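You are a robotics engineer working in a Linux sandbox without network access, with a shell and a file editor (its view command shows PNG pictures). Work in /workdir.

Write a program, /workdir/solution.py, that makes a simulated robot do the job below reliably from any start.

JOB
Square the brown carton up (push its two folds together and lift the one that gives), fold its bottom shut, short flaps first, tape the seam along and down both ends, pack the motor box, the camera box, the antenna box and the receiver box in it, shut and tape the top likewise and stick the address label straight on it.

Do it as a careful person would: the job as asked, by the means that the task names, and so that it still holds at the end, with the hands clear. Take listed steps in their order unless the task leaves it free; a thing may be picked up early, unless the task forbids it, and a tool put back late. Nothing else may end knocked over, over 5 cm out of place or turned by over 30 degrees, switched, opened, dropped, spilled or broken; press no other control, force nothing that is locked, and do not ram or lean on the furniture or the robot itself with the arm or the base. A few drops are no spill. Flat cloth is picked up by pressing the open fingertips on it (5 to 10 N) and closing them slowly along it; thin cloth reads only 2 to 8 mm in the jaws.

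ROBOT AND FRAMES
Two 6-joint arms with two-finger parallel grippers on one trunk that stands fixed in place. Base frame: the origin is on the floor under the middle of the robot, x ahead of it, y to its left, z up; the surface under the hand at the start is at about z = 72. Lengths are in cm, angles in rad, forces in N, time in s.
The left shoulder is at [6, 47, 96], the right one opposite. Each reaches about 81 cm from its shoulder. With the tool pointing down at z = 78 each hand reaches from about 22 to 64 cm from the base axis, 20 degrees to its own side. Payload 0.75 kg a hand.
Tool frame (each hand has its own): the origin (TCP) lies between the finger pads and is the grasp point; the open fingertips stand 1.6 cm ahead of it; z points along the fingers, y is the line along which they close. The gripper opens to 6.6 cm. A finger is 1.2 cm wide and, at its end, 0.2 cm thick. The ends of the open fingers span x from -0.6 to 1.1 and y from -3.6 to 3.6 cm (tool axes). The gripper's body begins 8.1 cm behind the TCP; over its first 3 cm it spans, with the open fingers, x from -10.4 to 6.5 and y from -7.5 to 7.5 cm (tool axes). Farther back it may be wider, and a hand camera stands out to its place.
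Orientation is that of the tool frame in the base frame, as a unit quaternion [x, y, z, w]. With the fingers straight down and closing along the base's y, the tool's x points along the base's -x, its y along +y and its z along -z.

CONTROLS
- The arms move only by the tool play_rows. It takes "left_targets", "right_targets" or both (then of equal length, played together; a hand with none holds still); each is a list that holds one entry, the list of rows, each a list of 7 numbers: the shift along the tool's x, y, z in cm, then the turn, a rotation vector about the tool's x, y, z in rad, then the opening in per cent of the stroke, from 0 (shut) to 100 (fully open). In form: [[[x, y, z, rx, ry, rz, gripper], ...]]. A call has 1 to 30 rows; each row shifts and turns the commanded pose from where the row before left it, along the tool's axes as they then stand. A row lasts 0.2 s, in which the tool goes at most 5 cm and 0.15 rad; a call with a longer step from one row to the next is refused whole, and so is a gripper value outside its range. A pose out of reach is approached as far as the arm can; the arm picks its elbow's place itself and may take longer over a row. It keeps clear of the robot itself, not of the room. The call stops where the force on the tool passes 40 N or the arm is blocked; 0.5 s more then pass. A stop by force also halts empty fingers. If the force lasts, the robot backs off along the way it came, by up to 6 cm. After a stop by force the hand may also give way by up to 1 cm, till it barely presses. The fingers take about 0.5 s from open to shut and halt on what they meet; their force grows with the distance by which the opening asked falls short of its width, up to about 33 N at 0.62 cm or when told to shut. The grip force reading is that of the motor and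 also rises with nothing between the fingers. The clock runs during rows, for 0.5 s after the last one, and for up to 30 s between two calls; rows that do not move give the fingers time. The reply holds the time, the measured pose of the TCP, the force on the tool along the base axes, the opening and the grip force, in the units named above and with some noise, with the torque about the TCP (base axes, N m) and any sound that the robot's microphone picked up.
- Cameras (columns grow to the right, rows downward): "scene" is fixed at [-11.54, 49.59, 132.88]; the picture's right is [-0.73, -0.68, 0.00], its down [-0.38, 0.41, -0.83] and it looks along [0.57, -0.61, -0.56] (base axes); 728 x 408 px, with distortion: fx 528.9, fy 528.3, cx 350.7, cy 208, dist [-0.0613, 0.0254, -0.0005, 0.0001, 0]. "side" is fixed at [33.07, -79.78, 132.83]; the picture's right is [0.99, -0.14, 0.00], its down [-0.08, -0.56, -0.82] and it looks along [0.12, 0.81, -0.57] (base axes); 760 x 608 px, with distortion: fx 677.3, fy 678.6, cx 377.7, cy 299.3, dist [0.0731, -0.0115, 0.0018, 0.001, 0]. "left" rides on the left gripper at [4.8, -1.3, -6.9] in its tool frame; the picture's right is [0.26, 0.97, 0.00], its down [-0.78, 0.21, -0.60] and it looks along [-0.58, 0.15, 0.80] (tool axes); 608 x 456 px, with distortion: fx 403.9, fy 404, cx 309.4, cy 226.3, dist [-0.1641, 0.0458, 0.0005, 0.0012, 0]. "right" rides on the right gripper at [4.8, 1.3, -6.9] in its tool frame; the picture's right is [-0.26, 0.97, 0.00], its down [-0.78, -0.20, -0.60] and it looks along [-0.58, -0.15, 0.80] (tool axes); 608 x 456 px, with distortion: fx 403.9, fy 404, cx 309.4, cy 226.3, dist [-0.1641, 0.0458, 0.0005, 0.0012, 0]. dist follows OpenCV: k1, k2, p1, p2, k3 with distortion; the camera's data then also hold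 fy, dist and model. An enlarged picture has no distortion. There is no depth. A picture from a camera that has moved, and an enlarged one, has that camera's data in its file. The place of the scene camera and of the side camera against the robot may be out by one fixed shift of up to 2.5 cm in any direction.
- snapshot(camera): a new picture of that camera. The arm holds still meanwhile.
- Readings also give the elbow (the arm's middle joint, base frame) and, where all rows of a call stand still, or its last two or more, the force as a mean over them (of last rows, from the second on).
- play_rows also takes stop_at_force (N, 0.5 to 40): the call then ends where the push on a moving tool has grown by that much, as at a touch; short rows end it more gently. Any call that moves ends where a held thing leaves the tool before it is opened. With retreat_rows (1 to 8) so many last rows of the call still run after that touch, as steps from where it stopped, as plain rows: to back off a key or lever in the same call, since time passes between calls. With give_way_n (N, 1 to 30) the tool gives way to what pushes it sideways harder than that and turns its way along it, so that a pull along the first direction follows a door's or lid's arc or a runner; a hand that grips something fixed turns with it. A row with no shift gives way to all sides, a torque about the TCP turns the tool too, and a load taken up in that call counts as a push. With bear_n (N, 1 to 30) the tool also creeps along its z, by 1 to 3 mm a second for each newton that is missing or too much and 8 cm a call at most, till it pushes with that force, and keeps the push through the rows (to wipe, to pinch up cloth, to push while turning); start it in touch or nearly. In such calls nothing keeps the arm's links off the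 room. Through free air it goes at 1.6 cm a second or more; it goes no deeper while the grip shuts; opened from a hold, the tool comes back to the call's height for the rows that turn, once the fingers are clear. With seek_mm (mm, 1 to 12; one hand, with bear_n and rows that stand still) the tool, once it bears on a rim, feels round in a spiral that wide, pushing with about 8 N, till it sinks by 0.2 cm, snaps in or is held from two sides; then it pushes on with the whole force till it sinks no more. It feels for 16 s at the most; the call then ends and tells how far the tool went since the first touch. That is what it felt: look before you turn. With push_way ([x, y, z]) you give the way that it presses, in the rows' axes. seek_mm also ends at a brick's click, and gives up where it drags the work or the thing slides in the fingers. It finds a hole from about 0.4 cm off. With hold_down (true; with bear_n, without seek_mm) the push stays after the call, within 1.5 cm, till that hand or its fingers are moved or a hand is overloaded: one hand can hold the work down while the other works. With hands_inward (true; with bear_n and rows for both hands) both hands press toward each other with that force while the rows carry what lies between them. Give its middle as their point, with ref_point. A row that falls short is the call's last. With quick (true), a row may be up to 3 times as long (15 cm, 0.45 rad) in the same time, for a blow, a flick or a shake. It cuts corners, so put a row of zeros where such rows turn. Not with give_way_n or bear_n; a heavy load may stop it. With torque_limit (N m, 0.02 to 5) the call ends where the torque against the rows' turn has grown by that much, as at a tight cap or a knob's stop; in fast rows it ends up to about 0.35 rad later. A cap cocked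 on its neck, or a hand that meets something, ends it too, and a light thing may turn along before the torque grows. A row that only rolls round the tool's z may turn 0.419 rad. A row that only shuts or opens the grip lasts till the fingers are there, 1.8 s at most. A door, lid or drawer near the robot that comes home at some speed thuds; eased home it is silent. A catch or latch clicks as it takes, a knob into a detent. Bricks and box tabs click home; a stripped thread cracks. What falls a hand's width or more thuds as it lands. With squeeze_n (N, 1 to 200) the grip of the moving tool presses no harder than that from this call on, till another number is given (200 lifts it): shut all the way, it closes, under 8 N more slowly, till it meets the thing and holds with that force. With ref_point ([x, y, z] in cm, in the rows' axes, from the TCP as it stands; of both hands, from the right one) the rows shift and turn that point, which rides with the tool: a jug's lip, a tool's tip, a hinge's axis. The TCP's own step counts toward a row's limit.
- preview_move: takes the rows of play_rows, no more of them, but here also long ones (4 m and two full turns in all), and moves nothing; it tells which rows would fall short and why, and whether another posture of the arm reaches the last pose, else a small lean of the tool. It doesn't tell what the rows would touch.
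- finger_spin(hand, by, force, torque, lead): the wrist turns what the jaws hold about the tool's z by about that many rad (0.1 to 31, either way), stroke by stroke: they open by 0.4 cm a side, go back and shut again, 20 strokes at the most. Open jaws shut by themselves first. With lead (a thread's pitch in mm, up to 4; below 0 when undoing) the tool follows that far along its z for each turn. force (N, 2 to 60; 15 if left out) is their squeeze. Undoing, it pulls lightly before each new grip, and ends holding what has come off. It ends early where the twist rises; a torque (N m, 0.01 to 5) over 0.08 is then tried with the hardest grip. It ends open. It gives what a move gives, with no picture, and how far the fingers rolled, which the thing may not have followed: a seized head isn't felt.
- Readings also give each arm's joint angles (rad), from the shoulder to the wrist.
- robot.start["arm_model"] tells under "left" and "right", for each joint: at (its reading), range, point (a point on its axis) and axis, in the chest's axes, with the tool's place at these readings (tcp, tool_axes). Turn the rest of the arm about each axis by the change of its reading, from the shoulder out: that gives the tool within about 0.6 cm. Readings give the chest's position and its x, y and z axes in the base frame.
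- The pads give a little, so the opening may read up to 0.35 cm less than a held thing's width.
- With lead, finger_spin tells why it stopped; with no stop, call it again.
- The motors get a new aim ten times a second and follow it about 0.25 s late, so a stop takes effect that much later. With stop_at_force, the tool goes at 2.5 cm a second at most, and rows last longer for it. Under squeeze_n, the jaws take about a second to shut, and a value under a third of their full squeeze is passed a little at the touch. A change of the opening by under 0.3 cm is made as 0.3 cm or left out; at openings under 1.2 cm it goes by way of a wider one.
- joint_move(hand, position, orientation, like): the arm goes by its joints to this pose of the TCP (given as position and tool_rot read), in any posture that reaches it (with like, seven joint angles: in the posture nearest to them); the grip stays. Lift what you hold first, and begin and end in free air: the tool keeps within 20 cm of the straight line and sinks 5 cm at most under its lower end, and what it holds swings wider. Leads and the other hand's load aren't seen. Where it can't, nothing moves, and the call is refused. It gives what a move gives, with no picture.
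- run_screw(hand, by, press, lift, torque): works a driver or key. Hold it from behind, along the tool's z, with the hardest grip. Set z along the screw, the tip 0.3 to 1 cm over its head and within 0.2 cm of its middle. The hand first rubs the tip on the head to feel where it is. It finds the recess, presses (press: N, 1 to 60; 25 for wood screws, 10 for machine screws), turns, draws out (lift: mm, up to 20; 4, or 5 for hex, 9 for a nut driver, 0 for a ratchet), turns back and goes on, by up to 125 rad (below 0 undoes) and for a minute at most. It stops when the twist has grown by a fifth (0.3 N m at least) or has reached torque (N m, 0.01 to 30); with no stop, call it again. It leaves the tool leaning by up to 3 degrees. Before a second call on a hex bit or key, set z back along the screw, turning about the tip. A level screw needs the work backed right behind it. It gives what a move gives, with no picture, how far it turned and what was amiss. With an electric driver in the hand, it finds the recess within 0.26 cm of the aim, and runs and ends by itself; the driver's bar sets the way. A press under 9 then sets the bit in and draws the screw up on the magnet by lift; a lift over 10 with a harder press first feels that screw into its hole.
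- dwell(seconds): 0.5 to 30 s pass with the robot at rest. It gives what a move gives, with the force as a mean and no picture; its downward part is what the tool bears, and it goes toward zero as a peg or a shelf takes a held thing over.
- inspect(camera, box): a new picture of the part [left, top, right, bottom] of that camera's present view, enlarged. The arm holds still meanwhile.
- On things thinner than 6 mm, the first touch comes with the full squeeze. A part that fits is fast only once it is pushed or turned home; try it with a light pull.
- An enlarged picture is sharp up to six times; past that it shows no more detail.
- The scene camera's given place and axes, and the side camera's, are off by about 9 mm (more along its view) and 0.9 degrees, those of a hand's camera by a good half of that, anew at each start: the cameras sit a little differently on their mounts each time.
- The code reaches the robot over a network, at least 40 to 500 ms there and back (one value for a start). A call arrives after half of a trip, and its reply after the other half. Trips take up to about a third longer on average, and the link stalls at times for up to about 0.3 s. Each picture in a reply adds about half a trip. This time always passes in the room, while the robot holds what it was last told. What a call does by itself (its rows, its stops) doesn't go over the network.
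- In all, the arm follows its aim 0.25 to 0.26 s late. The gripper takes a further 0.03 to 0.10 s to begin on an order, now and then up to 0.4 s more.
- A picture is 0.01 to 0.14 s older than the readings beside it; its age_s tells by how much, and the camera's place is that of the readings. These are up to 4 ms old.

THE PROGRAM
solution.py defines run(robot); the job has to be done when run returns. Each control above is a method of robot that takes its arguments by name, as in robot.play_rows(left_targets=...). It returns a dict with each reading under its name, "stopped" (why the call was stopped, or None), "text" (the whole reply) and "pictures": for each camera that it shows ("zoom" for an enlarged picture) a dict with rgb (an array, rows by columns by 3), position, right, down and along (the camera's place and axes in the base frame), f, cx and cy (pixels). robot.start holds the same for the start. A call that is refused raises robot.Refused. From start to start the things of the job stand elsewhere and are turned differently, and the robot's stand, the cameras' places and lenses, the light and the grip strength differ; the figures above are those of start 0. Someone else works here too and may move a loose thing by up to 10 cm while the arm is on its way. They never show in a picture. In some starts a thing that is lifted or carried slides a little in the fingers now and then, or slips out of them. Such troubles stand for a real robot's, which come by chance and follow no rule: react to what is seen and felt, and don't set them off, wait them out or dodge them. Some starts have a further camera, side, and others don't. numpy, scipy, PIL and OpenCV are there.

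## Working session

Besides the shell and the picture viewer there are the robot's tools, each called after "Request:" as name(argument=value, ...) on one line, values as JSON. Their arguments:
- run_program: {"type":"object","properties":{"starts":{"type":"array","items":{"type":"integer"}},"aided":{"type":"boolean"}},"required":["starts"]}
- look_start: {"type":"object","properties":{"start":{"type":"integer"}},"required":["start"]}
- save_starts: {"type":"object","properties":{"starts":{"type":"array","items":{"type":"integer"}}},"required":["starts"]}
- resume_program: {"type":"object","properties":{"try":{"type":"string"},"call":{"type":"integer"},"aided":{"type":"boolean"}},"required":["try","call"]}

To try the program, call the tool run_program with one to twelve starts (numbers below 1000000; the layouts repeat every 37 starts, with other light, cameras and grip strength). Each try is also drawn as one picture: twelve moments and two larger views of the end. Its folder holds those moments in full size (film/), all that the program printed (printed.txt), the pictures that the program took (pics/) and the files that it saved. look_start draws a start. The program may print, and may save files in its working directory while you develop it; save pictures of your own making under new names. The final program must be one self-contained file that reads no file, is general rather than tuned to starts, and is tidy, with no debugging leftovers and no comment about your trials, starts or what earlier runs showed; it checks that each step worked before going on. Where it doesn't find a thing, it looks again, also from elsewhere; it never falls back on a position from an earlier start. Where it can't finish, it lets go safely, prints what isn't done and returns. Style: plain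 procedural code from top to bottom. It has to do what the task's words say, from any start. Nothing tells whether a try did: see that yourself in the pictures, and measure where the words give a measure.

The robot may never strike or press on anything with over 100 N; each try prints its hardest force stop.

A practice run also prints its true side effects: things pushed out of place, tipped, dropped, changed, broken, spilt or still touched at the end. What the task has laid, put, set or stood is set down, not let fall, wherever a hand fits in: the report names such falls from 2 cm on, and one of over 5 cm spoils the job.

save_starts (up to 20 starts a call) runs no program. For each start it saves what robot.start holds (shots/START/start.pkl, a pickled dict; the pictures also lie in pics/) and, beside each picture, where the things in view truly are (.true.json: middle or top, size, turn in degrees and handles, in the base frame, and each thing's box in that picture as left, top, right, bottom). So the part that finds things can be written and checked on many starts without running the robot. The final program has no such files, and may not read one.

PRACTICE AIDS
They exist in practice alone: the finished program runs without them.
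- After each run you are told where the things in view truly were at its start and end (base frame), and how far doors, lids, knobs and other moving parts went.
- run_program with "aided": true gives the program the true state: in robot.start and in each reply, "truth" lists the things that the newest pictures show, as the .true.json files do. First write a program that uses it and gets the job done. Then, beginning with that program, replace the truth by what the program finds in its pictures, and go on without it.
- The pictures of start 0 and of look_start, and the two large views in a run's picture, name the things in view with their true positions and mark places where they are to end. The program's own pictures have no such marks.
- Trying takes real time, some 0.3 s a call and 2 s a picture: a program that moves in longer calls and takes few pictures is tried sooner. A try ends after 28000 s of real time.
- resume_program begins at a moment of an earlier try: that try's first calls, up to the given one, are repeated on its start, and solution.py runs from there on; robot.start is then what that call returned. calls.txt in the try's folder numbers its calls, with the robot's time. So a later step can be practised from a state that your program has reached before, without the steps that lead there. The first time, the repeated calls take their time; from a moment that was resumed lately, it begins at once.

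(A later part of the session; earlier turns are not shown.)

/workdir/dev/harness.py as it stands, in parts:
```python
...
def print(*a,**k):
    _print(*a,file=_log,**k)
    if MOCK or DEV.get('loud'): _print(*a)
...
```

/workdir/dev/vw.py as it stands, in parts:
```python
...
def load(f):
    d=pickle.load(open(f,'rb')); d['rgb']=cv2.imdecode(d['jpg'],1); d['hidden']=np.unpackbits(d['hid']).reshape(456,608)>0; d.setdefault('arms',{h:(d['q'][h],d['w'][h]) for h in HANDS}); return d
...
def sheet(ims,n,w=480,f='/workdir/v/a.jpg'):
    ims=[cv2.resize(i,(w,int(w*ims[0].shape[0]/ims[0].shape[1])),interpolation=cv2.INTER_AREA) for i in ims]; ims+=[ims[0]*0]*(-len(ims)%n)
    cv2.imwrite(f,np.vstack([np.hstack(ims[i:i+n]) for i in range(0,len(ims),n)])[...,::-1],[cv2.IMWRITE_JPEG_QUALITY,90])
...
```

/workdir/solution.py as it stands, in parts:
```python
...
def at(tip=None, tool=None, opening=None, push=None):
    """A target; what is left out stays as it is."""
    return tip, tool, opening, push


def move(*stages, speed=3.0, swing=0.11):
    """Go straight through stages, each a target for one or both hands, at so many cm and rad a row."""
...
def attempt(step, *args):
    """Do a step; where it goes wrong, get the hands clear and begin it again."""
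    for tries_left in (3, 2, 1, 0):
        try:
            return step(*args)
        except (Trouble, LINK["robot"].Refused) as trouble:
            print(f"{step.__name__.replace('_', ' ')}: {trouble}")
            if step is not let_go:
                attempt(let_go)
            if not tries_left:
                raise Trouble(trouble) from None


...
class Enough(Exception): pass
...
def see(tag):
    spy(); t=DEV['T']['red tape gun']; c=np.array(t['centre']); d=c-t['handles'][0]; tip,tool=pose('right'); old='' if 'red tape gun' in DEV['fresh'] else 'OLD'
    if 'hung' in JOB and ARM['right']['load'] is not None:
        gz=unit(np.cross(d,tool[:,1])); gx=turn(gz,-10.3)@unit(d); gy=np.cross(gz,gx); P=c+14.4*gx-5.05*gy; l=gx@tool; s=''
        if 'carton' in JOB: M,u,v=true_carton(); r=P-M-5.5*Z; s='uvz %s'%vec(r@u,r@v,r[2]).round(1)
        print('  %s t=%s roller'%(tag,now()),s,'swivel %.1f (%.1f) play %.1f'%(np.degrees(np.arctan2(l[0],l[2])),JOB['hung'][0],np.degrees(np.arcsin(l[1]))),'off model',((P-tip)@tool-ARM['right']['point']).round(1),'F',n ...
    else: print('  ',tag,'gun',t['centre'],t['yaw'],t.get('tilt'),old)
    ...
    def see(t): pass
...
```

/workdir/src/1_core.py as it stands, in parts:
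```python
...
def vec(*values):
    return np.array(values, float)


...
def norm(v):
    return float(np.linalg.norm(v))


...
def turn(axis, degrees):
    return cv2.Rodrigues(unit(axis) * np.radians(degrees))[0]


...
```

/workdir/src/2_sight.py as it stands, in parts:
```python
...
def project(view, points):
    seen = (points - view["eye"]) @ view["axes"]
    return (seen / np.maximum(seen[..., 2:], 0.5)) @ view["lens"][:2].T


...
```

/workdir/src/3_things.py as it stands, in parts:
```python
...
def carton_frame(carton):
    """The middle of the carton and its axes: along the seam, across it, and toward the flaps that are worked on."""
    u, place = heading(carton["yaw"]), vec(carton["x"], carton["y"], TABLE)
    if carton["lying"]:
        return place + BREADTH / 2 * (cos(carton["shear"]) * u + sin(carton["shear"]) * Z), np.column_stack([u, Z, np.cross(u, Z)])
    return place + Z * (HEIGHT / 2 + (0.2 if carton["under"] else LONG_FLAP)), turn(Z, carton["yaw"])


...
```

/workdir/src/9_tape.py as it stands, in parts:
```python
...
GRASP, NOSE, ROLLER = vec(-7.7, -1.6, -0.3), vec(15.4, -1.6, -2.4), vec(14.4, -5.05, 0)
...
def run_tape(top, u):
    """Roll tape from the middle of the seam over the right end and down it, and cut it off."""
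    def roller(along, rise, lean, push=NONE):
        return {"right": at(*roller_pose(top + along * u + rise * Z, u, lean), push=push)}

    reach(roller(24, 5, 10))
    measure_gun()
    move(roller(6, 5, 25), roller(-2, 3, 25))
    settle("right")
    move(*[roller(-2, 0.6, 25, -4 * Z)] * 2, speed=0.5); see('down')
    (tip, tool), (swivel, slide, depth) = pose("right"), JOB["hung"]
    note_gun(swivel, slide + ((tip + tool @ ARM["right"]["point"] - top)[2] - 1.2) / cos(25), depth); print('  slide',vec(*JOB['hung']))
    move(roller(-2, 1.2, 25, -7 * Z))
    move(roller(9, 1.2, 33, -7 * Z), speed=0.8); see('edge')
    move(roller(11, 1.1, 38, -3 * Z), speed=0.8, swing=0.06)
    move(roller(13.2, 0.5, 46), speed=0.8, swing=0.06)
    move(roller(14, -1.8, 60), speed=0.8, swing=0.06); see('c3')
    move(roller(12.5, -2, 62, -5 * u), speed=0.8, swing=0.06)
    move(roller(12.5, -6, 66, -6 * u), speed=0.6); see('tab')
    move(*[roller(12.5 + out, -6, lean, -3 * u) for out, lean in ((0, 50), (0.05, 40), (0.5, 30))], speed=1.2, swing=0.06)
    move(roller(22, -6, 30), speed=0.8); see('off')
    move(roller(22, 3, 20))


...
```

View /workdir/runs/110_start9/film.png

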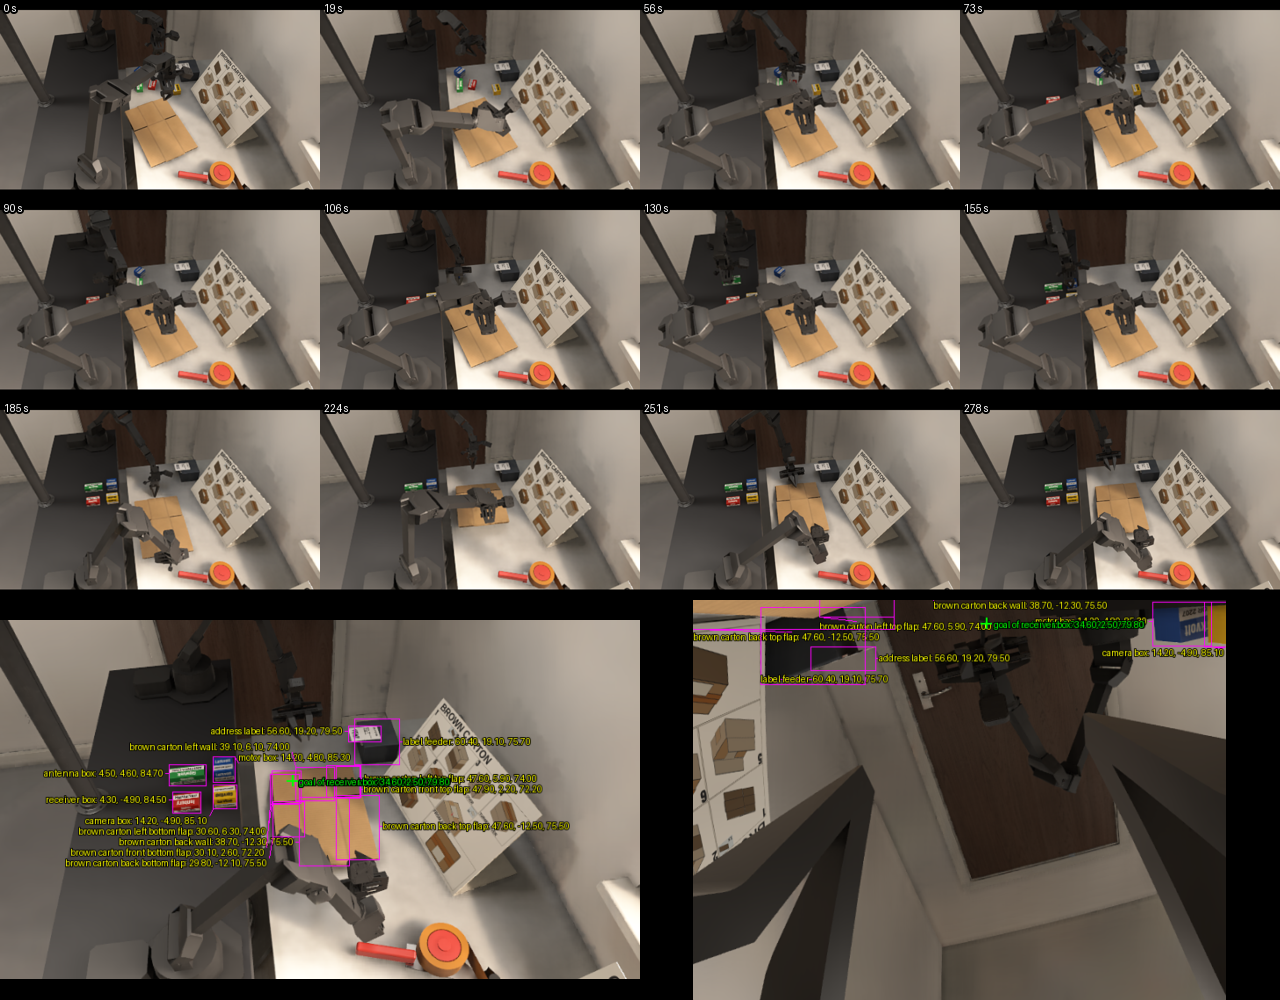

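```bash
cd /workdir && W=190 dev/lg 110_start6 'tape_half1' 'call 413' | grep -v "heard" | head -70
```

```text
CHECKPOINT tape_half1 call 202 t=382.7 real=389
385.1 carton x 38.3 y -10.8 yaw -90.5 N50 R95 F50 L95 err [ 0.2 -0.2 0.1] yaw 0.5 q=0.93
397.9 gun err [0.3 0. ] yaw 1.2 q=0.85 (old)
400.1 gun err [ 0.5 -0. ] yaw 0.8 q=0.84 
hung [-4.83 0.51 1.55 0.86]
down t=428.1 roller uvz [-0.7 -0.2 0.7] swivel -2.5 (-4.8) play -0.1 off model [ 0.5 -0.2 -0.8] F [18. 12. 5.] w 2.17 grip 24.7 
slide [-4.83 -0.25 1.55]
edge t=433.5 roller uvz [9.5 0.1 0.6] swivel -3.0 (-4.8) play 1.1 off model [0.1 0.2 0.5] F [11. 4. 8.] w 2.18 grip 24.4 
c3 t=440.0 roller uvz [13.8 0.2 -1.9] swivel -3.4 (-4.8) play -0.2 off model [ 0. -0.3 0.3] F [-0. 0. -0.] w 2.17 grip 24.4 
tab t=443.7 roller uvz [12.7 0.6 -7.4] swivel -3.0 (-4.8) play -6.6 off model [ 0.3 -2.7 -0.1] F [-0. -5. 1.] w 2.29 grip 24.7 
off t=450.2 roller uvz [24.2 0.4 -6.9] swivel -3.4 (-4.8) play -6.8 off model [ 0.1 -2.9 0. ] F [-11. 1. -9.] w 2.29 grip 25.1 
contrast [0.65 0.62]
contrast [0.62 0.6 ]
contrast [0.57 0.56]
contrast [0.27 0.28]
carton [30.5, -10.6, 84.6] -91.0 90 Bb=90.5 Fb=90.6 Lb=96.2 Rb=96
CHECKPOINT tape_half2 call 253 t=468.7 real=483
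473.2 carton x 38.2 y -11.0 yaw -270.6 N90 R95 F90 L95 err [ 0.1 -0.3 0.1] yaw 0.4 q=0.91
tw eased plan 192.6 true-plan -8.6 hands-aim -2.6 span 1.8 mid err [ 0.6 -0.6 0. ] mid [ 39.6 -10.6 87.7] true [ 38.6 -26.2 84.6]
506.7 carton x 37.6 y -10.9 yaw -176.4 N90 R95 F90 L95 err [0.2 0. 0.1] yaw -0.4 q=0.92
tw eased plan 192.6 true-plan -0.6 hands-aim -0.8 span 0.0 mid err [ 0.2 -0. 0.3] mid [ 39.2 -10. 88. ] true [ 42.1 -25. 84.6]
541.2 carton x 39.3 y -9.8 yaw -167.3 N90 R95 F72 L95 err [0.5 0.3 0.1] yaw 0.7 q=0.92
tw eased plan 90.0 true-plan -4.0 hands-aim 0.3 span 0.5 mid err [ 0.2 0.1 -0.1] mid [39.2 -9.9 87.5] true [ 55.2 -11.2 84.7]
565.9 carton x 40.1 y -10.0 yaw -93.9 N90 R95 F90 L95 err [0.1 0.3 0.1] yaw 0.1 q=0.93
583.6 gun err [0.3 0.2] yaw 0.6 q=0.77 (old)
586.3 gun err [0.5 0. ] yaw 0.1 q=0.81 
hung [-3.56 -0.05 0.5 0.92]
down t=612.8 roller uvz [-1.5 -0.2 0.7] swivel -4.1 (-3.6) play -1.0 off model [-0.3 -0.5 -0.3] F [14. 9. 11.] w 2.18 grip 24.1 
slide [-3.56 -0.11 0.5 ]
edge t=618.2 roller uvz [ 8.2 -0.4 0.8] swivel -3.4 (-3.6) play 4.1 off model [-0.1 1.4 0.6] F [11. 4. 8.] w 2.21 grip 25.0 
c3 t=624.9 roller uvz [13.4 -0.2 -2.6] swivel -4.7 (-3.6) play -0.4 off model [-0.5 -0.4 0.2] F [ 1. 1. -0.] w 2.18 grip 24.2 
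tab t=628.7 roller uvz [12.3 0.3 -7.6] swivel -4.8 (-3.6) play -6.3 off model [-0.5 -2.8 -0.2] F [ 0. -5. 1.] w 2.3 grip 24.8 
off t=635.1 roller uvz [23.2 -0.5 -7.4] swivel -3.5 (-3.6) play -5.9 off model [-0.1 -2.6 0.2] F [ 9. -0. -3.] w 2.29 grip 24.8 
contrast [0.64 0.64]
contrast [0.61 0.6 ]
contrast [0.57 0.56]
contrast [0. 0.01]
contrast [0.51 0.51]
contrast [0.47 0.46]
contrast [0.42 0.42]
contrast [0.01 0. ]
contrast [0.12 0.16]
contrast [0.14 0.14]
contrast [0.21 0.21]
contrast [0.14 0.14]
contrast [0.12 0.16]
contrast [0.14 0.14]
contrast [0.21 0.21]
contrast [0.14 0.14]
TROUBLE 662.3 call 354 tape_half:1719 > locate:984 the tape is not to be seen
tape half: the tape is not to be seen
673.8 carton x 40.2 y -10.2 yaw -93.6 N90 R95 F90 L95 err [-0. 0.2 0.1] yaw 0.4 q=0.93
685.7 gun err [0.1 0.1] yaw 0.5 q=0.79 (old)
689.0 gun err [ 0.4 -0.1] yaw -0.0 q=0.81 
hung [0.84 1.05 0.43 0.93]
down t=715.1 roller uvz [-1. -0.6 0.7] swivel 0.7 (0.8) play -0.0 off model [ 0.1 -0.1 -1.3] F [15. 11. 6.] w 2.17 grip 24.3 
slide [ 0.84 -0.25 0.43]
edge t=720.6 roller uvz [ 8.4 -0.4 0.7] swivel 1.0 (0.8) play 3.2 off model [0.2 1.2 0.6] F [11. 4. 7.] w 2.2 grip 25.0 
c3 t=727.1 roller uvz [13.4 -0.3 -2.6] swivel 0.3 (0.8) play -0.4 off model [ 0. -0.3 0.5] F [ 1. 1. -0.] w 2.18 grip 24.5 
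tab t=730.8 roller uvz [12.1 0.2 -7.8] swivel -0.5 (0.8) play -6.0 off model [-0.2 -2.6 -0. ] F [ 2. -4. 1.] w 2.29 grip 25.2 
off t=737.2 roller uvz [23.5 -0.6 -7.5] swivel 0.6 (0.8) play -6.5 off model [ 0.1 -2.7 0.2] F [-0. 1. -9.] w 2.29 grip 24.9 
contrast [0.63 0.64]
contrast [0.61 0.6 ]
contrast [0.56 0.56]
contrast [0.01 0.01]
contrast [0.51 0.51]
contrast [0.47 0.46]
contrast [0.43 0.43]
contrast [0.04 0.05]
contrast [0.12 0.15]
```

```bash
cd /workdir && cat dev/sv.py dev/sc.py; ls runs/110_start6/view_0{24,25,34,35,40,41}*.pkl; W=190 dev/lg 110_start4 'tape_half1' 'call 613' | grep -v "heard\|gun err\|^c3\|^slide\|^off\|^hung" | cut -c1-150 | head -70
```

```text
#!/usr/bin/env python3
"sv.py RUN [first [count [step]]] : recorded views with the WORLD of the following view drawn in"
from vw import *
run=glob.glob('/workdir/runs/'+sys.argv[1]+'*')[0]; fs=sorted(glob.glob(run+'/view_*.pkl')); a=[int(x) for x in sys.argv[2:]]+[None]*3
V=[load(f) for f in fs]; idx=list(range(len(V))); idx=idx[a[0]:] if a[0] is None or a[0]<=0 else [i for i in idx if V[i]['n']>=a[0]]; idx=idx[::a[2]][:a[1] or 12]; ims=[]
for i in idx:
    v=V[i]; im=v['rgb'].copy(); im[v['hidden']]=im[v['hidden']]*0.6+np.array([0,0,50]); W=next((w for w in V[i+1:] if w['t']>v['t']),v)['WORLD']
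    if not os.environ.get('RAW'):
      for n,ps in W.items():
        if n not in('table','deck','unseen'):
            for p in ps: outline(im,v,corners(p))
    else: im=v['rgb'].copy()
    cv2.putText(im,'%d %s t%s'%(v['n'],v['hand'][0],v['t']),(4,22),0,0.8,(255,255,0),2); ims.append(im)
sheet(ims,min(len(ims),4 if len(ims)>6 else 3 if len(ims)>4 or len(ims)==3 else 2),400 if len(ims)>6 else 500)
#!/usr/bin/env python3
"sc.py RUN [first [count]] : the run's spy pictures, cropped"
import sys,glob,cv2,numpy as np,os
fs=sorted(glob.glob(glob.glob('/workdir/runs/'+sys.argv[1]+'*')[0]+'/pics/*_s*.png'),key=lambda f:int(os.path.basename(f).split('_')[0])); a=[int(x) for x in sys.argv[2:]]+[0,6][len(sys.argv)-2:]
ims=[]
for f in fs[a[0]:][:a[1]]:
    im=cv2.imread(f); im=im[20:380,170:590] if 'scene' in f else cv2.resize(im[60:600,60:690],(420,360)); im=(255*(im/255.)**0.75).astype('u1'); cv2.putText(im,os.path.basename(f)[:-4],(4,14),0,0.5,(0,255,255),1); ims.append(im)
n=min(len(ims),3 if len(ims)!=4 else 2); ims+=[ims[0]*0]*(-len(ims)%n)
cv2.imwrite('/workdir/v/a.jpg',np.vstack([np.hstack(ims[i:i+n]) for i in range(0,len(ims),n)]),[cv2.IMWRITE_JPEG_QUALITY,88])
runs/110_start6/view_0253.pkl
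runs/110_start6/view_0255.pkl
runs/110_start6/view_0256.pkl
runs/110_start6/view_0349.pkl
runs/110_start6/view_0351.pkl
runs/110_start6/view_0353.pkl
runs/110_start6/view_0408.pkl
runs/110_start6/view_0410.pkl
runs/110_start6/view_0412.pkl
runs/110_start6/view_0419.pkl
CHECKPOINT tape_half1 call 201 t=398.7 real=413
401.2 carton x 37.1 y -11.2 yaw -91.7 N50 R95 F50 L95 err [-0.1 -0.1 0.5] yaw 0.3 q=0.90
down t=441.1 roller uvz [-1.1 0.4 0.9] swivel -0.9 (1.0) play 0.5 off model [-0.7 0.1 -0.5] F [14. 10. 6.] w 2.18 grip 29.3 
edge t=446.5 roller uvz [8.7 0.8 1. ] swivel -1.7 (1.0) play 2.4 off model [-0.8 1. 1. ] F [8. 4. 7.] w 2.18 grip 30.0 
tab t=456.4 roller uvz [12.5 0.7 -7.7] swivel -1.3 (1.0) play -6.9 off model [-0.5 -2.7 0.4] F [ 0. -6. 2.] w 2.28 grip 30.6 
contrast [0.65 0.64]
contrast [0.63 0.62]
contrast [0.6 0.6]
contrast [0.27 0.28]
carton [29.5, -10.9, 84.2] -92.0 88 Bb=90.5 Fb=90.5 Lb=94.7 Rb=94.5
CHECKPOINT tape_half2 call 249 t=482.1 real=506
486.5 carton x 37.2 y -11.1 yaw -270.5 N90 R95 F90 L95 err [ 0. -0.2 0.5] yaw 1.5 q=0.89
tw eased plan 192.6 true-plan -6.6 hands-aim -0.5 span 1.7 mid err [ 0.3 -0.3 0. ] mid [ 38.3 -10.3 87.7] true [ 38.1 -26.2 84.6]
520.1 carton x 40.4 y -7.4 yaw -194.7 N90 R95 F90 L95 err [ 0.7 -0.2 0.1] yaw 2.3 q=0.92
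tw eased plan 192.6 true-plan -0.6 hands-aim -0.3 span 0.1 mid err [ 0.1 0. -0. ] mid [ 38.1 -10. 87.6] true [ 41.2 -25.1 84.6]
553.8 carton x 38.2 y -9.9 yaw -165.9 N90 R95 F90 L95 err [0.4 0.3 0.1] yaw 2.1 q=0.90
tw eased plan 90.0 true-plan -4.0 hands-aim -0.7 span 0.5 mid err [ 0.2 0.1 -0.2] mid [38.2 -9.9 87.5] true [ 54.3 -11.5 84.7]
578.0 carton x 39.0 y -10.1 yaw -93.4 N90 R95 F90 L95 err [-0.1 0.5 0.1] yaw 0.6 q=0.92
594.5 find_gun gun NOT FOUND q=0.39
down t=629.5 roller uvz [-1.5 0.6 0.7] swivel -2.9 (-0.1) play 0.2 off model [-1.1 0. -0.6] F [14. 10. 6.] w 2.18 grip 29.5 
edge t=634.8 roller uvz [8.2 0.6 0.8] swivel -3.1 (-0.1) play 3.2 off model [-0.9 1.2 0.7] F [9. 4. 6.] w 2.18 grip 29.8 
tab t=644.8 roller uvz [12.2 0.2 -8.2] swivel -3.5 (-0.1) play -7.2 off model [-1. -2.8 0.1] F [-0. -5. 1.] w 2.28 grip 30.0 
contrast [0.64 0.65]
contrast [0.62 0.62]
contrast [0.59 0.59]
contrast [0.49 0.49]
carton [47.0, -11.2, 84.6] 85.0 90 Bb=90.7 Fb=90.4 Lb=94.4 Rb=99.2
CHECKPOINT turn_over1 call 342 t=670.6 real=703
674.9 carton x 39.3 y -10.3 yaw -94.6 err [-0.1 0.3 0.1] yaw 0.4 q=0.91
carton [30.0, -10.1, 77.2] 89.0 90 Bt=-1.1 Ft=-1 Lt=1.5 Rt=1.2
CHECKPOINT pack_box1 call 354 t=700.1 real=733
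704.4 carton x 37.5 y -9.8 yaw -90.5 N0 R-6 F0 L-6 err [-0.1 0.4 0. ] yaw 0.5 q=0.96
-72 l err=[-0.4 0.4 -0.3] r err=[-0.1 -0.2 0. ] carton [30.0, -9.8, 77.2] 89.0 90 Bt=-11.5 Ft=-11.1 Lt=1.5 Rt=1.2
-72 l err=[-0.6 1.1 0.2] r err=[-0.1 -0.1 0.1] carton [29.9, -9.7, 77.2] 88.0 90 Bt=-30.6 Ft=-19.3 Lt=1.5 Rt=1.2
-72 l err=[-0.5 1.1 0.6] r err=[-0. 0.1 0.1] carton [29.9, -9.7, 77.2] 88.0 90 Bt=-48.7 Ft=-37.1 Lt=1.5 Rt=1.2
-72 l err=[-0.5 0.3 -0.3] r err=[-0. 0.1 -0.1] carton [29.9, -9.7, 77.2] 88.0 90 Bt=-68.3 Ft=-69.6 Lt=1.5 Rt=1.2
726.5 carton x 37.4 y -9.7 yaw -90.4 N-34 R-6 F-34 L-6 err [-0.1 0.1 0. ] yaw 0.6 q=0.94
730.7 motor box err [-0.1 -0.3] yaw -0.2 q=0.73 
734.1 motor box err [-0.1 -0.2] yaw 1.6 q=0.54 
in carton 0.33648025009924576 5037
carton [29.8, -9.8, 77.2] 89.0 90 Bt=-33.4 Ft=-34 Lt=1.5 Rt=1.2
CHECKPOINT pack_box2 call 389 t=755.8 real=792
759.4 carton x 37.5 y -9.7 yaw -90.5 N-34 R-6 F-34 L-6 err [0.1 0.1 0. ] yaw 0.5 q=0.94
764.5 camera box err [-0.1 -0.1] yaw 0.6 q=0.73 
767.7 camera box err [-0. -0.2] yaw 1.1 q=0.78 
in carton 0.6862268053860483 4864
carton [29.7, -9.8, 77.2] 88.0 90 Bt=-33.4 Ft=-34 Lt=1.5 Rt=1.2
CHECKPOINT pack_box3 call 412 t=790.4 real=824
794.0 carton x 37.4 y -9.6 yaw -90.7 N-34 R-6 F-34 L-6 err [0. 0.3 0. ] yaw 1.3 q=0.94
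799.0 antenna box err [-0. -0.3] yaw -0.0 q=0.70 
802.1 antenna box err [-0.2 -0.3] yaw 0.2 q=0.77 
in carton 0.5576047422144087 4354
carton [29.7, -9.7, 77.2] 88.0 90 Bt=-33.4 Ft=-34 Lt=1.4 Rt=1.2
CHECKPOINT pack_box4 call 433 t=823.1 real=853
828.2 carton x 37.4 y -9.7 yaw -91.5 N-34 R-6 F-34 L-6 err [0. 0.2 0. ] yaw 0.5 q=0.94
833.1 receiver box err [ 0.1 -0.2] yaw 0.7 q=0.77 
837.1 receiver box err [-0.1 -0.2] yaw 0.0 q=0.79 
in carton 0.7444706863599786 4659
carton [29.7, -9.7, 77.2] 88.0 90 Bt=-33.4 Ft=-34 Lt=1.4 Rt=1.2
CHECKPOINT fold_flaps2 call 456 t=859.1 real=878
865.0 carton x 37.4 y -9.8 yaw -90.6 N-34 R-6 F-34 L-12 err [ 0. -0. 0.] yaw 1.4 q=0.94
891.7 carton x 37.6 y -9.5 yaw -91.4 N-34 R95 F-28 L95 err [0.2 0.3 0. ] yaw 0.6 q=0.90
60 l err=[-0.3 0.5 0.1] r err=[-0. -0.3 -0.1] carton [29.7, -9.5, 77.2] 88.0 90 Bt=-8.2 Ft=-6.8 Lt=96.3 Rt=85.3
60 l err=[-0.4 0.6 -0.2] r err=[-0.1 -0.7 -0.3] carton [29.7, -9.4, 77.2] 88.0 90 Bt=16.6 Ft=20.6 Lt=96.2 Rt=85.2
60 l err=[ 0.2 -0.2 0. ] r err=[-0.1 -0.7 -0.2] carton [29.5, -9.4, 77.2] 87.0 90 Bt=35 Ft=37 Lt=96.2 Rt=86.8
60 l err=[ 0.3 -0.6 -0. ] r err=[-0.1 -0.5 0.1] carton [29.4, -9.4, 77.2] 87.0 90 Bt=53.7 Ft=57.9 Lt=96.2 Rt=88
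920.9 carton x 37.1 y -9.5 yaw -92.9 N21 R95 F21 L95 err [0.1 0.4 0. ] yaw 0.1 q=0.89
90 l err=[-0.1 -0.2 -0.2] r err=[ 0.2 -0.3 -0.3] carton [29.3, -9.2, 77.2] 85.0 90 Bt=37.1 Ft=39.7 Lt=96.2 Rt=86.8
90 l err=[-0.1 -0.2 -0.4] r err=[ 0.3 -0.1 -0.1] carton [29.3, -9.2, 77.2] 85.0 90 Bt=51.5 Ft=56.6 Lt=96.2 Rt=87.8
90 l err=[-0. -0.3 -0.5] r err=[ 0.4 -0.1 -0.3] carton [29.3, -9.2, 77.2] 85.0 90 Bt=69.1 Ft=74.6 Lt=96.2 Rt=88.7ls: cannot access 'runs/110_start6/view_024*.pkl': No such file or directory
```

```bash
cd /workdir/dev && cat vw.py | head -30; python3 - <<'P'
from vw import *
ims=[]
for f in ['110_start6/view_0253','110_start6/view_0349','110_start6/view_0351','110_start6/view_0353','110_start6/view_0408']:
    v=load('/workdir/runs/'+f+'.pkl'); ims.append(v['rgb'].copy())
fs=sorted(glob.glob('/workdir/runs/110_start4/view_05*.pkl')); fs=[f for f in fs if 540<int(f[-8:-4])<556]; print(fs)
ims.append(load(fs[0])['rgb'].copy())
sheet(ims,3,480)
P
```

```text
from ld import *
import os
def load(f):
    d=pickle.load(open(f,'rb')); d['rgb']=cv2.imdecode(d['jpg'],1); d['hidden']=np.unpackbits(d['hid']).reshape(456,608)>0; d.setdefault('arms',{h:(d['q'][h],d['w'][h]) for h in HANDS}); return d
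def start_of(run): return int(run.rstrip('/').split('start')[-1])
def surveyed(run,redo=False):
    run='/workdir/runs/'+run; V=[load(f) for f in sorted(glob.glob(run+'/view_*.pkl'))][:16]
    c=pickle.load(open(run+'/ck_survey.pkl','rb')); ARM.update(c['ARM']); LINK['reply']=c['reply']; WORLD.clear()
    if redo or not os.path.exists(run+'/cal.pkl'):
        P=calibrate(V); pickle.dump((P,{h:(ARM[h]['offset'],ARM[h]['mount'],ARM[h]['white']) for h in HANDS}),open(run+'/cal.pkl','wb'))
    P,cal=pickle.load(open(run+'/cal.pkl','rb'))
    for h in HANDS: ARM[h]['offset'],ARM[h]['mount'],ARM[h]['white']=cal[h]
    for v in V: place(v,*cal[v['hand']][:2]); hide_arms(v,14)
    T=dict(c['T']); T.update({k:v for k,v in things(start_of(run)%37).items() if k not in T})
    return V,P,T
def tblock(t): return block(t['centre'],turn(Z,t['yaw']),t['size'])
def outline(im,v,pts,col=(0,255,0)):
    if ((pts-v['eye'])@v['axes'][:,2]).min()<1: return
    cv2.polylines(im,[cv2.convexHull(np.round(project(v,pts)*8).astype(np.int32))],True,col,1,cv2.LINE_AA,3)
def sheet(ims,n,w=480,f='/workdir/v/a.jpg'):
    ims=[cv2.resize(i,(w,int(w*ims[0].shape[0]/ims[0].shape[1])),interpolation=cv2.INTER_AREA) for i in ims]; ims+=[ims[0]*0]*(-len(ims)%n)
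    cv2.imwrite(f,np.vstack([np.hstack(ims[i:i+n]) for i in range(0,len(ims),n)])[...,::-1],[cv2.IMWRITE_JPEG_QUALITY,90])
RUNS=[os.path.basename(os.path.dirname(f)) for f in sorted(glob.glob('/workdir/runs/*/ck_survey.pkl'))]
['/workdir/runs/110_start4/view_0548.pkl', '/workdir/runs/110_start4/view_0550.pkl', '/workdir/runs/110_start4/view_0552.pkl', '/workdir/runs/110_start4/view_0554.pkl']
```

View /workdir/v/a.jpg

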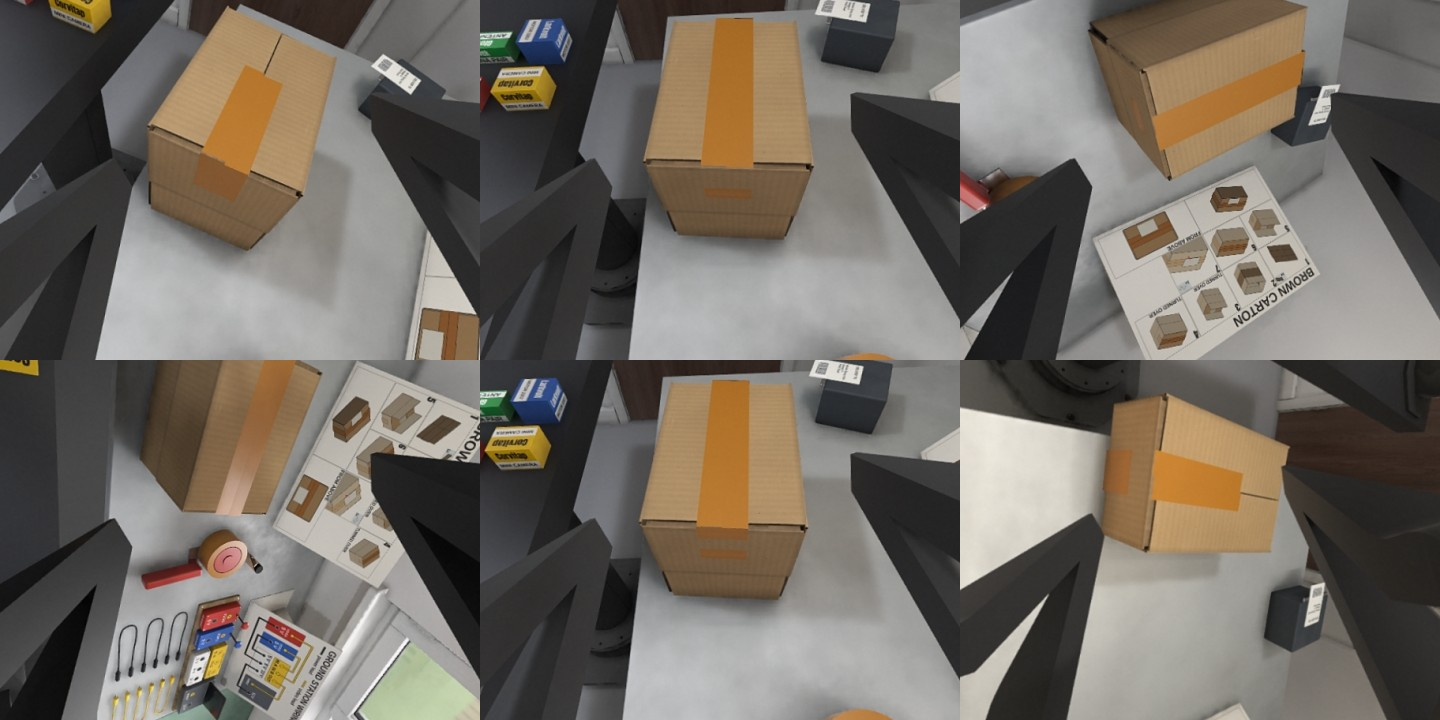

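```bash
cd /workdir && W=110 dev/lg 110_start6 'tape_half1' 'call 413' | grep  "heard\|^down\|^edge\|^c3\|^tab\|^off" | cut -c1-100 | head -60; grep -h -i "tape" runs/110_start6/printed.txt | head -3; python3 - <<'P'
import pickle
c=pickle.load(open('/workdir/runs/110_start6/ck_end.pkl','rb')); print(list(c['T']))
P
```

```text
down t=428.1 roller uvz [-0.7 -0.2 0.7] swivel -2.5 (-4.8) play -0.1 off model [ 0.5 -0.2 -0.8] F [1
429.3 heard: rip
433.5 heard: rip, rip, rip
edge t=433.5 roller uvz [9.5 0.1 0.6] swivel -3.0 (-4.8) play 1.1 off model [0.1 0.2 0.5] F [11. 4. 
c3 t=440.0 roller uvz [13.8 0.2 -1.9] swivel -3.4 (-4.8) play -0.2 off model [ 0. -0.3 0.3] F [-0. 0
443.7 heard: rip
tab t=443.7 roller uvz [12.7 0.6 -7.4] swivel -3.0 (-4.8) play -6.6 off model [ 0.3 -2.7 -0.1] F [-0
450.2 heard: snap
off t=450.2 roller uvz [24.2 0.4 -6.9] swivel -3.4 (-4.8) play -6.8 off model [ 0.1 -2.9 0. ] F [-11
612.8 heard: rip
down t=612.8 roller uvz [-1.5 -0.2 0.7] swivel -4.1 (-3.6) play -1.0 off model [-0.3 -0.5 -0.3] F [1
618.2 heard: rip, rip, rip
edge t=618.2 roller uvz [ 8.2 -0.4 0.8] swivel -3.4 (-3.6) play 4.1 off model [-0.1 1.4 0.6] F [11. 
620.2 heard: rip
c3 t=624.9 roller uvz [13.4 -0.2 -2.6] swivel -4.7 (-3.6) play -0.4 off model [-0.5 -0.4 0.2] F [ 1.
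628.7 heard: snap, rip
tab t=628.7 roller uvz [12.3 0.3 -7.6] swivel -4.8 (-3.6) play -6.3 off model [-0.5 -2.8 -0.2] F [ 0
635.1 heard: snap
off t=635.1 roller uvz [23.2 -0.5 -7.4] swivel -3.5 (-3.6) play -5.9 off model [-0.1 -2.6 0.2] F [ 9
down t=715.1 roller uvz [-1. -0.6 0.7] swivel 0.7 (0.8) play -0.0 off model [ 0.1 -0.1 -1.3] F [15. 
716.3 heard: rip
720.6 heard: rip, rip, rip
edge t=720.6 roller uvz [ 8.4 -0.4 0.7] swivel 1.0 (0.8) play 3.2 off model [0.2 1.2 0.6] F [11. 4. 
722.4 heard: rip
c3 t=727.1 roller uvz [13.4 -0.3 -2.6] swivel 0.3 (0.8) play -0.4 off model [ 0. -0.3 0.5] F [ 1. 1.
728.3 heard: rip
tab t=730.8 roller uvz [12.1 0.2 -7.8] swivel -0.5 (0.8) play -6.0 off model [-0.2 -2.6 -0. ] F [ 2.
737.2 heard: snap
off t=737.2 roller uvz [23.5 -0.6 -7.5] swivel 0.6 (0.8) play -6.5 off model [ 0.1 -2.7 0.2] F [-0. 
END tape_half2 t 974.6 calls 533 real 1014 
 tape_half2@354 locate: the tape is not to be seen 
 tape_half2@413 locate: the tape is not to be seen 
['brown carton', 'motor box', 'brown carton inside', 'camera box', 'antenna box', 'receiver box', 'address label', 'brown carton left bottom flap', 'brown carton front bottom flap', 'brown carton left wall', 'brown carton back bottom flap', 'brown carton back wall', 'brown carton left top flap', 'brown carton front top flap', 'brown carton right bottom flap', 'brown carton right wall', 'brown carton back top flap', 'label feeder', 'red tape gun', 'power lead', 'brown carton right top flap']
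```

```bash
cd /workdir/dev && python3 - <<'P'
from vw import *
ims=[]
def crop(f):
    v=load(f); c=v['job']['carton']; m,ax=carton_frame(c); u=ax[:,0]; vv=ax[:,1]
    # rectified end wall
    g=np.stack(np.meshgrid(np.linspace(-7,7,280),np.linspace(7.5,-5.5,260)),-1)
    P=m+11.37*u+g[...,:1]*vv+g[...,1:]*Z
    px=project(v,P).astype('f4'); im=cv2.remap(v['rgb'],px,None,cv2.INTER_LINEAR); im=np.clip(im*(150/np.median(im[...,0])),0,255).astype('u1'); cv2.putText(im,f.split('runs/')[1][4:-4].replace('view_',''),(2,14),0,0.5,(255,255,255),1); return im
for run,ns in (('110_start6',(253,349,408,464,524)),('110_start4',(249,342,548,607))):
    fs=glob.glob(f'/workdir/runs/{run}/view_*.pkl')
    for n in ns: ims.append(crop(min(fs,key=lambda f:abs(int(f[-8:-4])-n))))
sheet(ims,5,280)
P
cd ..;  W=110 dev/lg 110_start4 'tape_half1' 'call 613' | grep  "heard: .*snap\|^c3\|^tab\|^off\|^slide" | cut -c1-100; W=110 dev/lg 110_start6 'call 413' | grep  "heard: .*snap\|^c3\|^tab" | cut -c1-100
```

```text
slide [ 1.03 -0.77 0.52]
c3 t=452.8 roller uvz [13.4 0.5 -2.2] swivel -1.4 (1.0) play -0.7 off model [-0.5 -0.3 0.9] F [ 0. 1
tab t=456.4 roller uvz [12.5 0.7 -7.7] swivel -1.3 (1.0) play -6.9 off model [-0.5 -2.7 0.4] F [ 0. 
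462.8 heard: snap
off t=462.8 roller uvz [23.8 0.1 -7.3] swivel -1.0 (1.0) play -6.7 off model [-0.4 -2.6 0.6] F [-8. 
slide [-0.15 -0.34 0.58]
c3 t=641.2 roller uvz [13.3 0.1 -3. ] swivel -3.3 (-0.1) play -1.3 off model [-0.9 -0.6 0.6] F [-0. 
tab t=644.8 roller uvz [12.2 0.2 -8.2] swivel -3.5 (-0.1) play -7.2 off model [-1. -2.8 0.1] F [-0. 
651.2 heard: snap
off t=651.2 roller uvz [23.6 0.2 -7.6] swivel -3.4 (-0.1) play -6.7 off model [-0.9 -2.7 0.3] F [ 1.
slide [-3.24 -0.44 1. ]
c3 t=1002.0 roller uvz [13.4 0.4 -2.8] swivel -4.3 (-3.2) play -0.6 off model [-0.3 -0.3 0.7] F [ 0.
tab t=1005.5 roller uvz [12.2 0.2 -8.3] swivel -3.9 (-3.2) play -6.6 off model [-0.1 -2.8 0.3] F [-2
1011.9 heard: snap
off t=1011.9 roller uvz [24. 0.5 -7.4] swivel -3.9 (-3.2) play -6.2 off model [-0.1 -2.5 0.3] F [ 7.
slide [ 1.35 -0.35 0.52]
c3 t=1104.0 roller uvz [13.1 -0.1 -3. ] swivel -1.4 (1.3) play -1.1 off model [-0.7 -0.5 0.6] F [ 1.
1107.6 heard: snap, rip
tab t=1107.6 roller uvz [12.2 -0. -8.5] swivel -1.0 (1.3) play -6.7 off model [-0.5 -2.7 0.2] F [-1.
1114.0 heard: snap
off t=1114.0 roller uvz [23.4 0.1 -7.4] swivel -1.3 (1.3) play -6.4 off model [-0.6 -2.6 0.3] F [11.
c3 t=827.8 roller uvz [13.6 -0.4 -2.4] swivel 0.7 (1.4) play -0.7 off model [-0.4 -0.5 0.3] F [1. 1.
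tab t=831.5 roller uvz [12.2 0.2 -7.5] swivel 0.3 (1.4) play -6.1 off model [-0.4 -2.7 -0. ] F [ 2. 
837.9 heard: snap
c3 t=931.6 roller uvz [13.8 0.2 -2.4] swivel -1.0 (-0.7) play -0.5 off model [-0.1 -0.4 0.4] F [1. 0
tab t=935.2 roller uvz [12.3 0.5 -7.4] swivel -1.1 (-0.7) play -6.1 off model [-0.2 -2.6 -0.1] F [ 1
941.7 heard: snap
```

View /workdir/v/a.jpg

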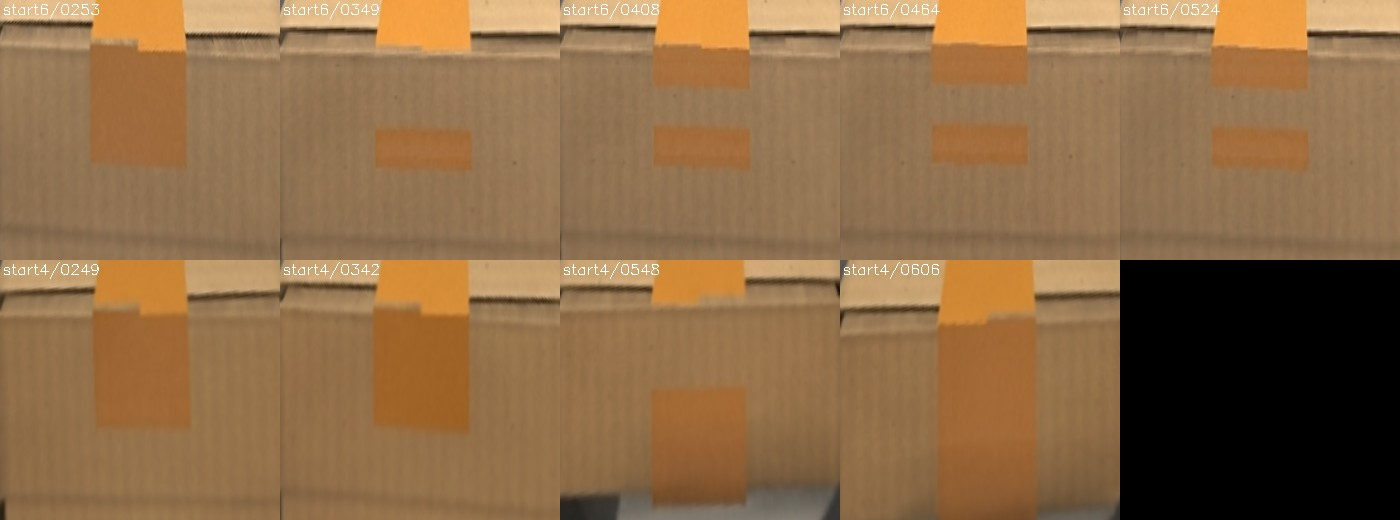

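```bash
cd /workdir/dev && python3 - <<'P'
from vw import *
best=[]
for f in sorted(glob.glob('/workdir/runs/110_start[46]/view_*.pkl')):
    d=pickle.load(open(f,'rb'))
    if d['hand']=='right' and 'red tape gun' in d['fresh'] and d['ARM']['right']['load'] is None and d['n']>150:
        t=d['truth']['red tape gun']; c=np.array(t['centre'])+turn(Z,t['yaw'])@vec(12,-3,0); r=d['eye']-c
        if norm(r)<42: best.append((-r[2]/norm(r),f,norm(r)))
best.sort(); print(best[:6]); ims=[]
for _,f,_ in best[:8:4]:
    v=load(f); t=v['truth']['red tape gun']; ax=turn(Z,t['yaw']); o=np.array(t['centre'])
    for z in (2.5,):
        g=np.stack(np.meshgrid(np.linspace(4,20,640),np.linspace(5,-9,560)),-1); P=o+g[...,:1]*ax[:,0]+g[...,1:]*ax[:,1]+z*Z
        im=cv2.remap(v['rgb'],project(v,P).astype('f4'),None,cv2.INTER_CUBIC); im=(255*(im/255.)**0.6).astype('u1')
        for p,c in((ROLLER,(255,0,0)),(NOSE,(0,255,0))): cv2.circle(im,(int((p[0]-4)*40),int((5-p[1])*40)),4,c,-1)
        for x in range(4,21,2): cv2.putText(im,str(x),((x-4)*40,12),0,0.45,(0,0,255),1)
        for y in range(-8,5,2): cv2.putText(im,str(y),(0,(5-y)*40),0,0.45,(0,0,255),1)
        ims.append(im); print(((v['eye']-o)@ax).round(1))
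sheet(ims,2,640)
P
```

```text
[(np.float64(-0.5427426832837923), '/workdir/runs/110_start4/view_0305.pkl', 30.04444873442802), (np.float64(-0.5398330674381076), '/workdir/runs/110_start4/view_0212.pkl', 30.02752230626259), (np.float64(-0.537145124218339), '/workdir/runs/110_start4/view_0509.pkl', 29.7674063394063), (np.float64(-0.5317757943323813), '/workdir/runs/110_start4/view_0568.pkl', 30.005225447348554), (np.float64(-0.5093200520537721), '/workdir/runs/110_start6/view_0486.pkl', 27.403020602511862), (np.float64(-0.5050411415718937), '/workdir/runs/110_start6/view_0214.pkl', 27.195917614208636)]
[-13.    0.6  16.3]
[-11.4  -0.2  14. ]
```

View /workdir/v/a.jpg

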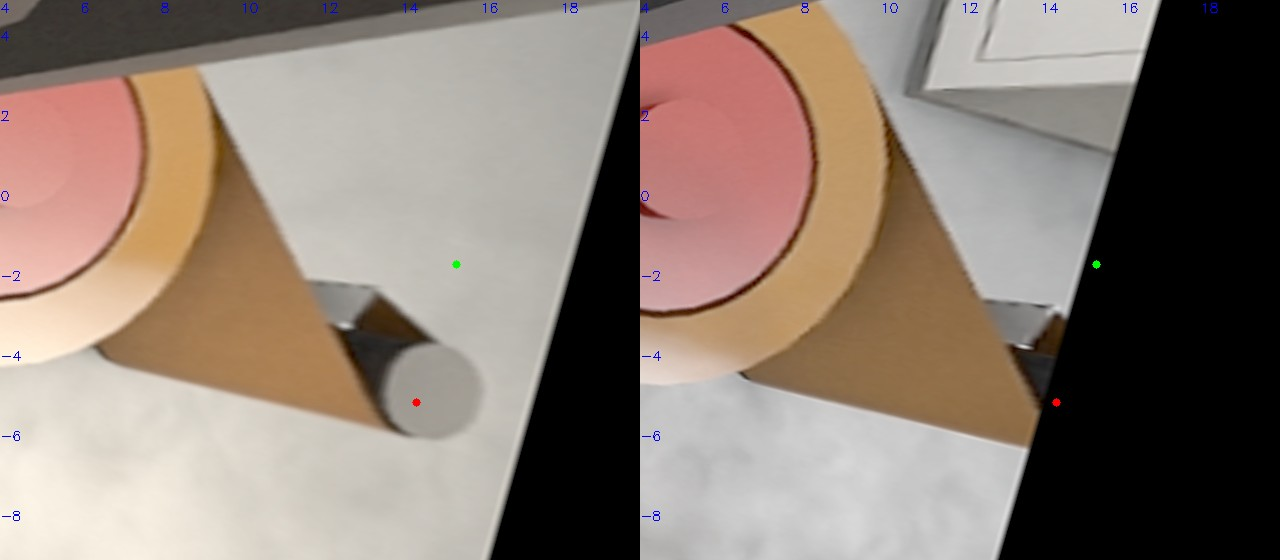

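```bash
cd /workdir && python3 - <<'P'
s=open('src/9_tape.py').read()
a=s.index("    move(roller(13.2, 0.5, 46)"); b=s.index("    move(*[roller(12.5 + out")
s=s[:a]+'''    move(roller(13.2, 0.8, 46), speed=0.8, swing=0.06)
    move(roller(13.8, -0.8, 62), speed=0.8, swing=0.06); see('c3')
    move(roller(12.5, -0.8, 62, -3 * u), speed=0.5); see('w1')
    move({**roller(12, -0.4, 62, -6 * u), "left": at(push=3 * u - 20 * Z)}, speed=0.5); see('w2')
    move(roller(11.4, 1, 62, -8 * u), speed=0.5); see('w3')
    for z in (-0.5,-2,-3.5,-5): move(roller(11.4, z, 64, -8 * u), speed=0.5); see('tab')
    move({**roller(12.5, -6, 64, -3 * u), "left": at(push=-16 * Z)})
'''+s[b:]
open('src/9_tape.py','w').write(s)
P
dev/r 110_start6/ck_tape_half1.pkl turn_over1; python3 dev/mock.py 6 110_start6/ck_tape_half1.pkl | tail -2;  sed -i 's/for tries_left in (3, 2, 1, 0):/for tries_left in (0,):/' solution.py
```

```text
09:06:34
END tape_half2 t 606.7 calls 298 real 6
MOCK OK 96 calls 606.7 s
```

Request:
resume_program(try="110_start6", call=202, aided=true)

```text
start 6: the program ran to its end; ended at 652 s after 164 calls; force stops 0; side effects: ct motor is still touched; ct camera is still touched; ct antenna is still touched; ct receiver is still touched; picture: runs/111_start6/film.png
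truly, at the start (base frame, cm): brown carton middle [40.4, -7.2, 72.2], turned -54.0 degrees; motor box middle [33.6, 22.9, 74.0], turned -8.0 degrees; brown carton inside top [36.8, -9.8, 79.8], turned -54.0 degrees; camera box middle [36.2, 12.9, 73.8], turned 126.0 degrees; antenna box middle [47.3, 23.4, 73.4], turned -162.0 degrees; receiver box middle [51.4, 13.0, 73.2], turned -38.0 degrees; address label middle [61.7, 19.1, 79.5], turned -112.0 degrees; brown carton left bottom flap middle [31.5, -9.3, 72.8], turned to 0.0 degrees (shut 90.0, open 0.0); brown carton front bottom flap middle [33.2, -12.4, 72.2], turned to 0.0 degrees (shut 90.0, open 0.0); brown carton left wall middle [38.4, -4.3, 72.8], turned to 2.0 degrees (shut 90.0, open 0.0); brown carton back bottom flap middle [42.0, -24.5, 73.1], turned to 0.0 degrees (shut 90.0, open 0.0); brown carton back wall middle [49.2, -19.3, 73.1], turned to 178.0 degrees (shut 90.0, open 0.0); brown carton left top flap middle [45.2, 0.6, 72.8], turned to 0.0 degrees (shut 90.0, open 0.0); brown carton front top flap middle [47.6, -2.0, 72.2], turned to 0.0 degrees (shut 90.0, open 0.0); brown carton right bottom flap middle [44.4, -27.1, 72.4], turned to -0.0 degrees (shut 90.0, open 0.0); brown carton right wall middle [51.3, -22.2, 72.4], turned to 2.0 degrees (shut 90.0, open 0.0)
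truly, at the end (base frame, cm): brown carton middle [47.6, -11.1, 84.6], turned 86.0 degrees; motor box middle [13.4, 4.8, 85.3], turned -90.0 degrees; brown carton inside top [40.0, -10.5, 89.1], turned 86.0 degrees; camera box middle [13.2, -4.8, 85.1], turned -180.0 degrees; antenna box middle [3.7, 4.9, 84.7], turned 180.0 degrees; receiver box middle [3.6, -4.7, 84.5], turned 179.0 degrees; address label middle [61.7, 19.1, 79.5], turned -112.0 degrees; brown carton back bottom flap middle [36.1, -10.1, 89.7], turned to 90.9 degrees (shut 90.0, open 0.0); brown carton back wall middle [32.3, -9.8, 84.6], turned to 90.7 degrees (shut 90.0, open 0.0); brown carton left bottom flap middle [39.4, -17.8, 88.8], turned to 98.0 degrees (shut 90.0, open 0.0); brown carton right bottom flap middle [40.5, -3.0, 88.6], turned to 101.1 degrees (shut 90.0, open 0.0); brown carton front bottom flap middle [43.8, -10.8, 89.7], turned to 90.6 degrees (shut 90.0, open 0.0); brown carton left wall middle [39.1, -21.6, 84.6], turned to 89.3 degrees (shut 90.0, open 0.0)
truly, parts that move: brown carton left bottom flap turns from 90 (shut) to 0 (open) degrees: 0 at the start, 0 to 172 on the way, 98 at the end; brown carton front bottom flap turns from 90 (shut) to 0 (open) degrees: 0 at the start, 0 to 90.6 on the way, 90.6 at the end; brown carton left wall turns from 90 (shut) to 0 (open) degrees: 2 at the start, 2 to 92.7 on the way, 89.3 at the end; brown carton back bottom flap turns from 90 (shut) to 0 (open) degrees: 0 at the start, 0 to 90.9 on the way, 90.9 at the end; brown carton back wall turns from 90 (shut) to 0 (open) degrees: 178 at the start, 87.3 to 178 on the way, 90.7 at the end; brown carton left top flap turns from 90 (shut) to 0 (open) degrees: 0 at the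 start, 0 to 0 on the way, 0 at the end; brown carton front top flap turns from 90 (shut) to 0 (open) degrees: 0 at the start, -1.5 to 4.3 on the way, 1.7 at the end; brown carton right bottom flap turns from 90 (shut) to 0 (open) degrees: -0 at the start, -0 to 172 on the way, 101.1 at the end
END tape_half2 t 652.3 calls 366 real 574 
 tape_half2@362 locate: the tape is not to be seen
```

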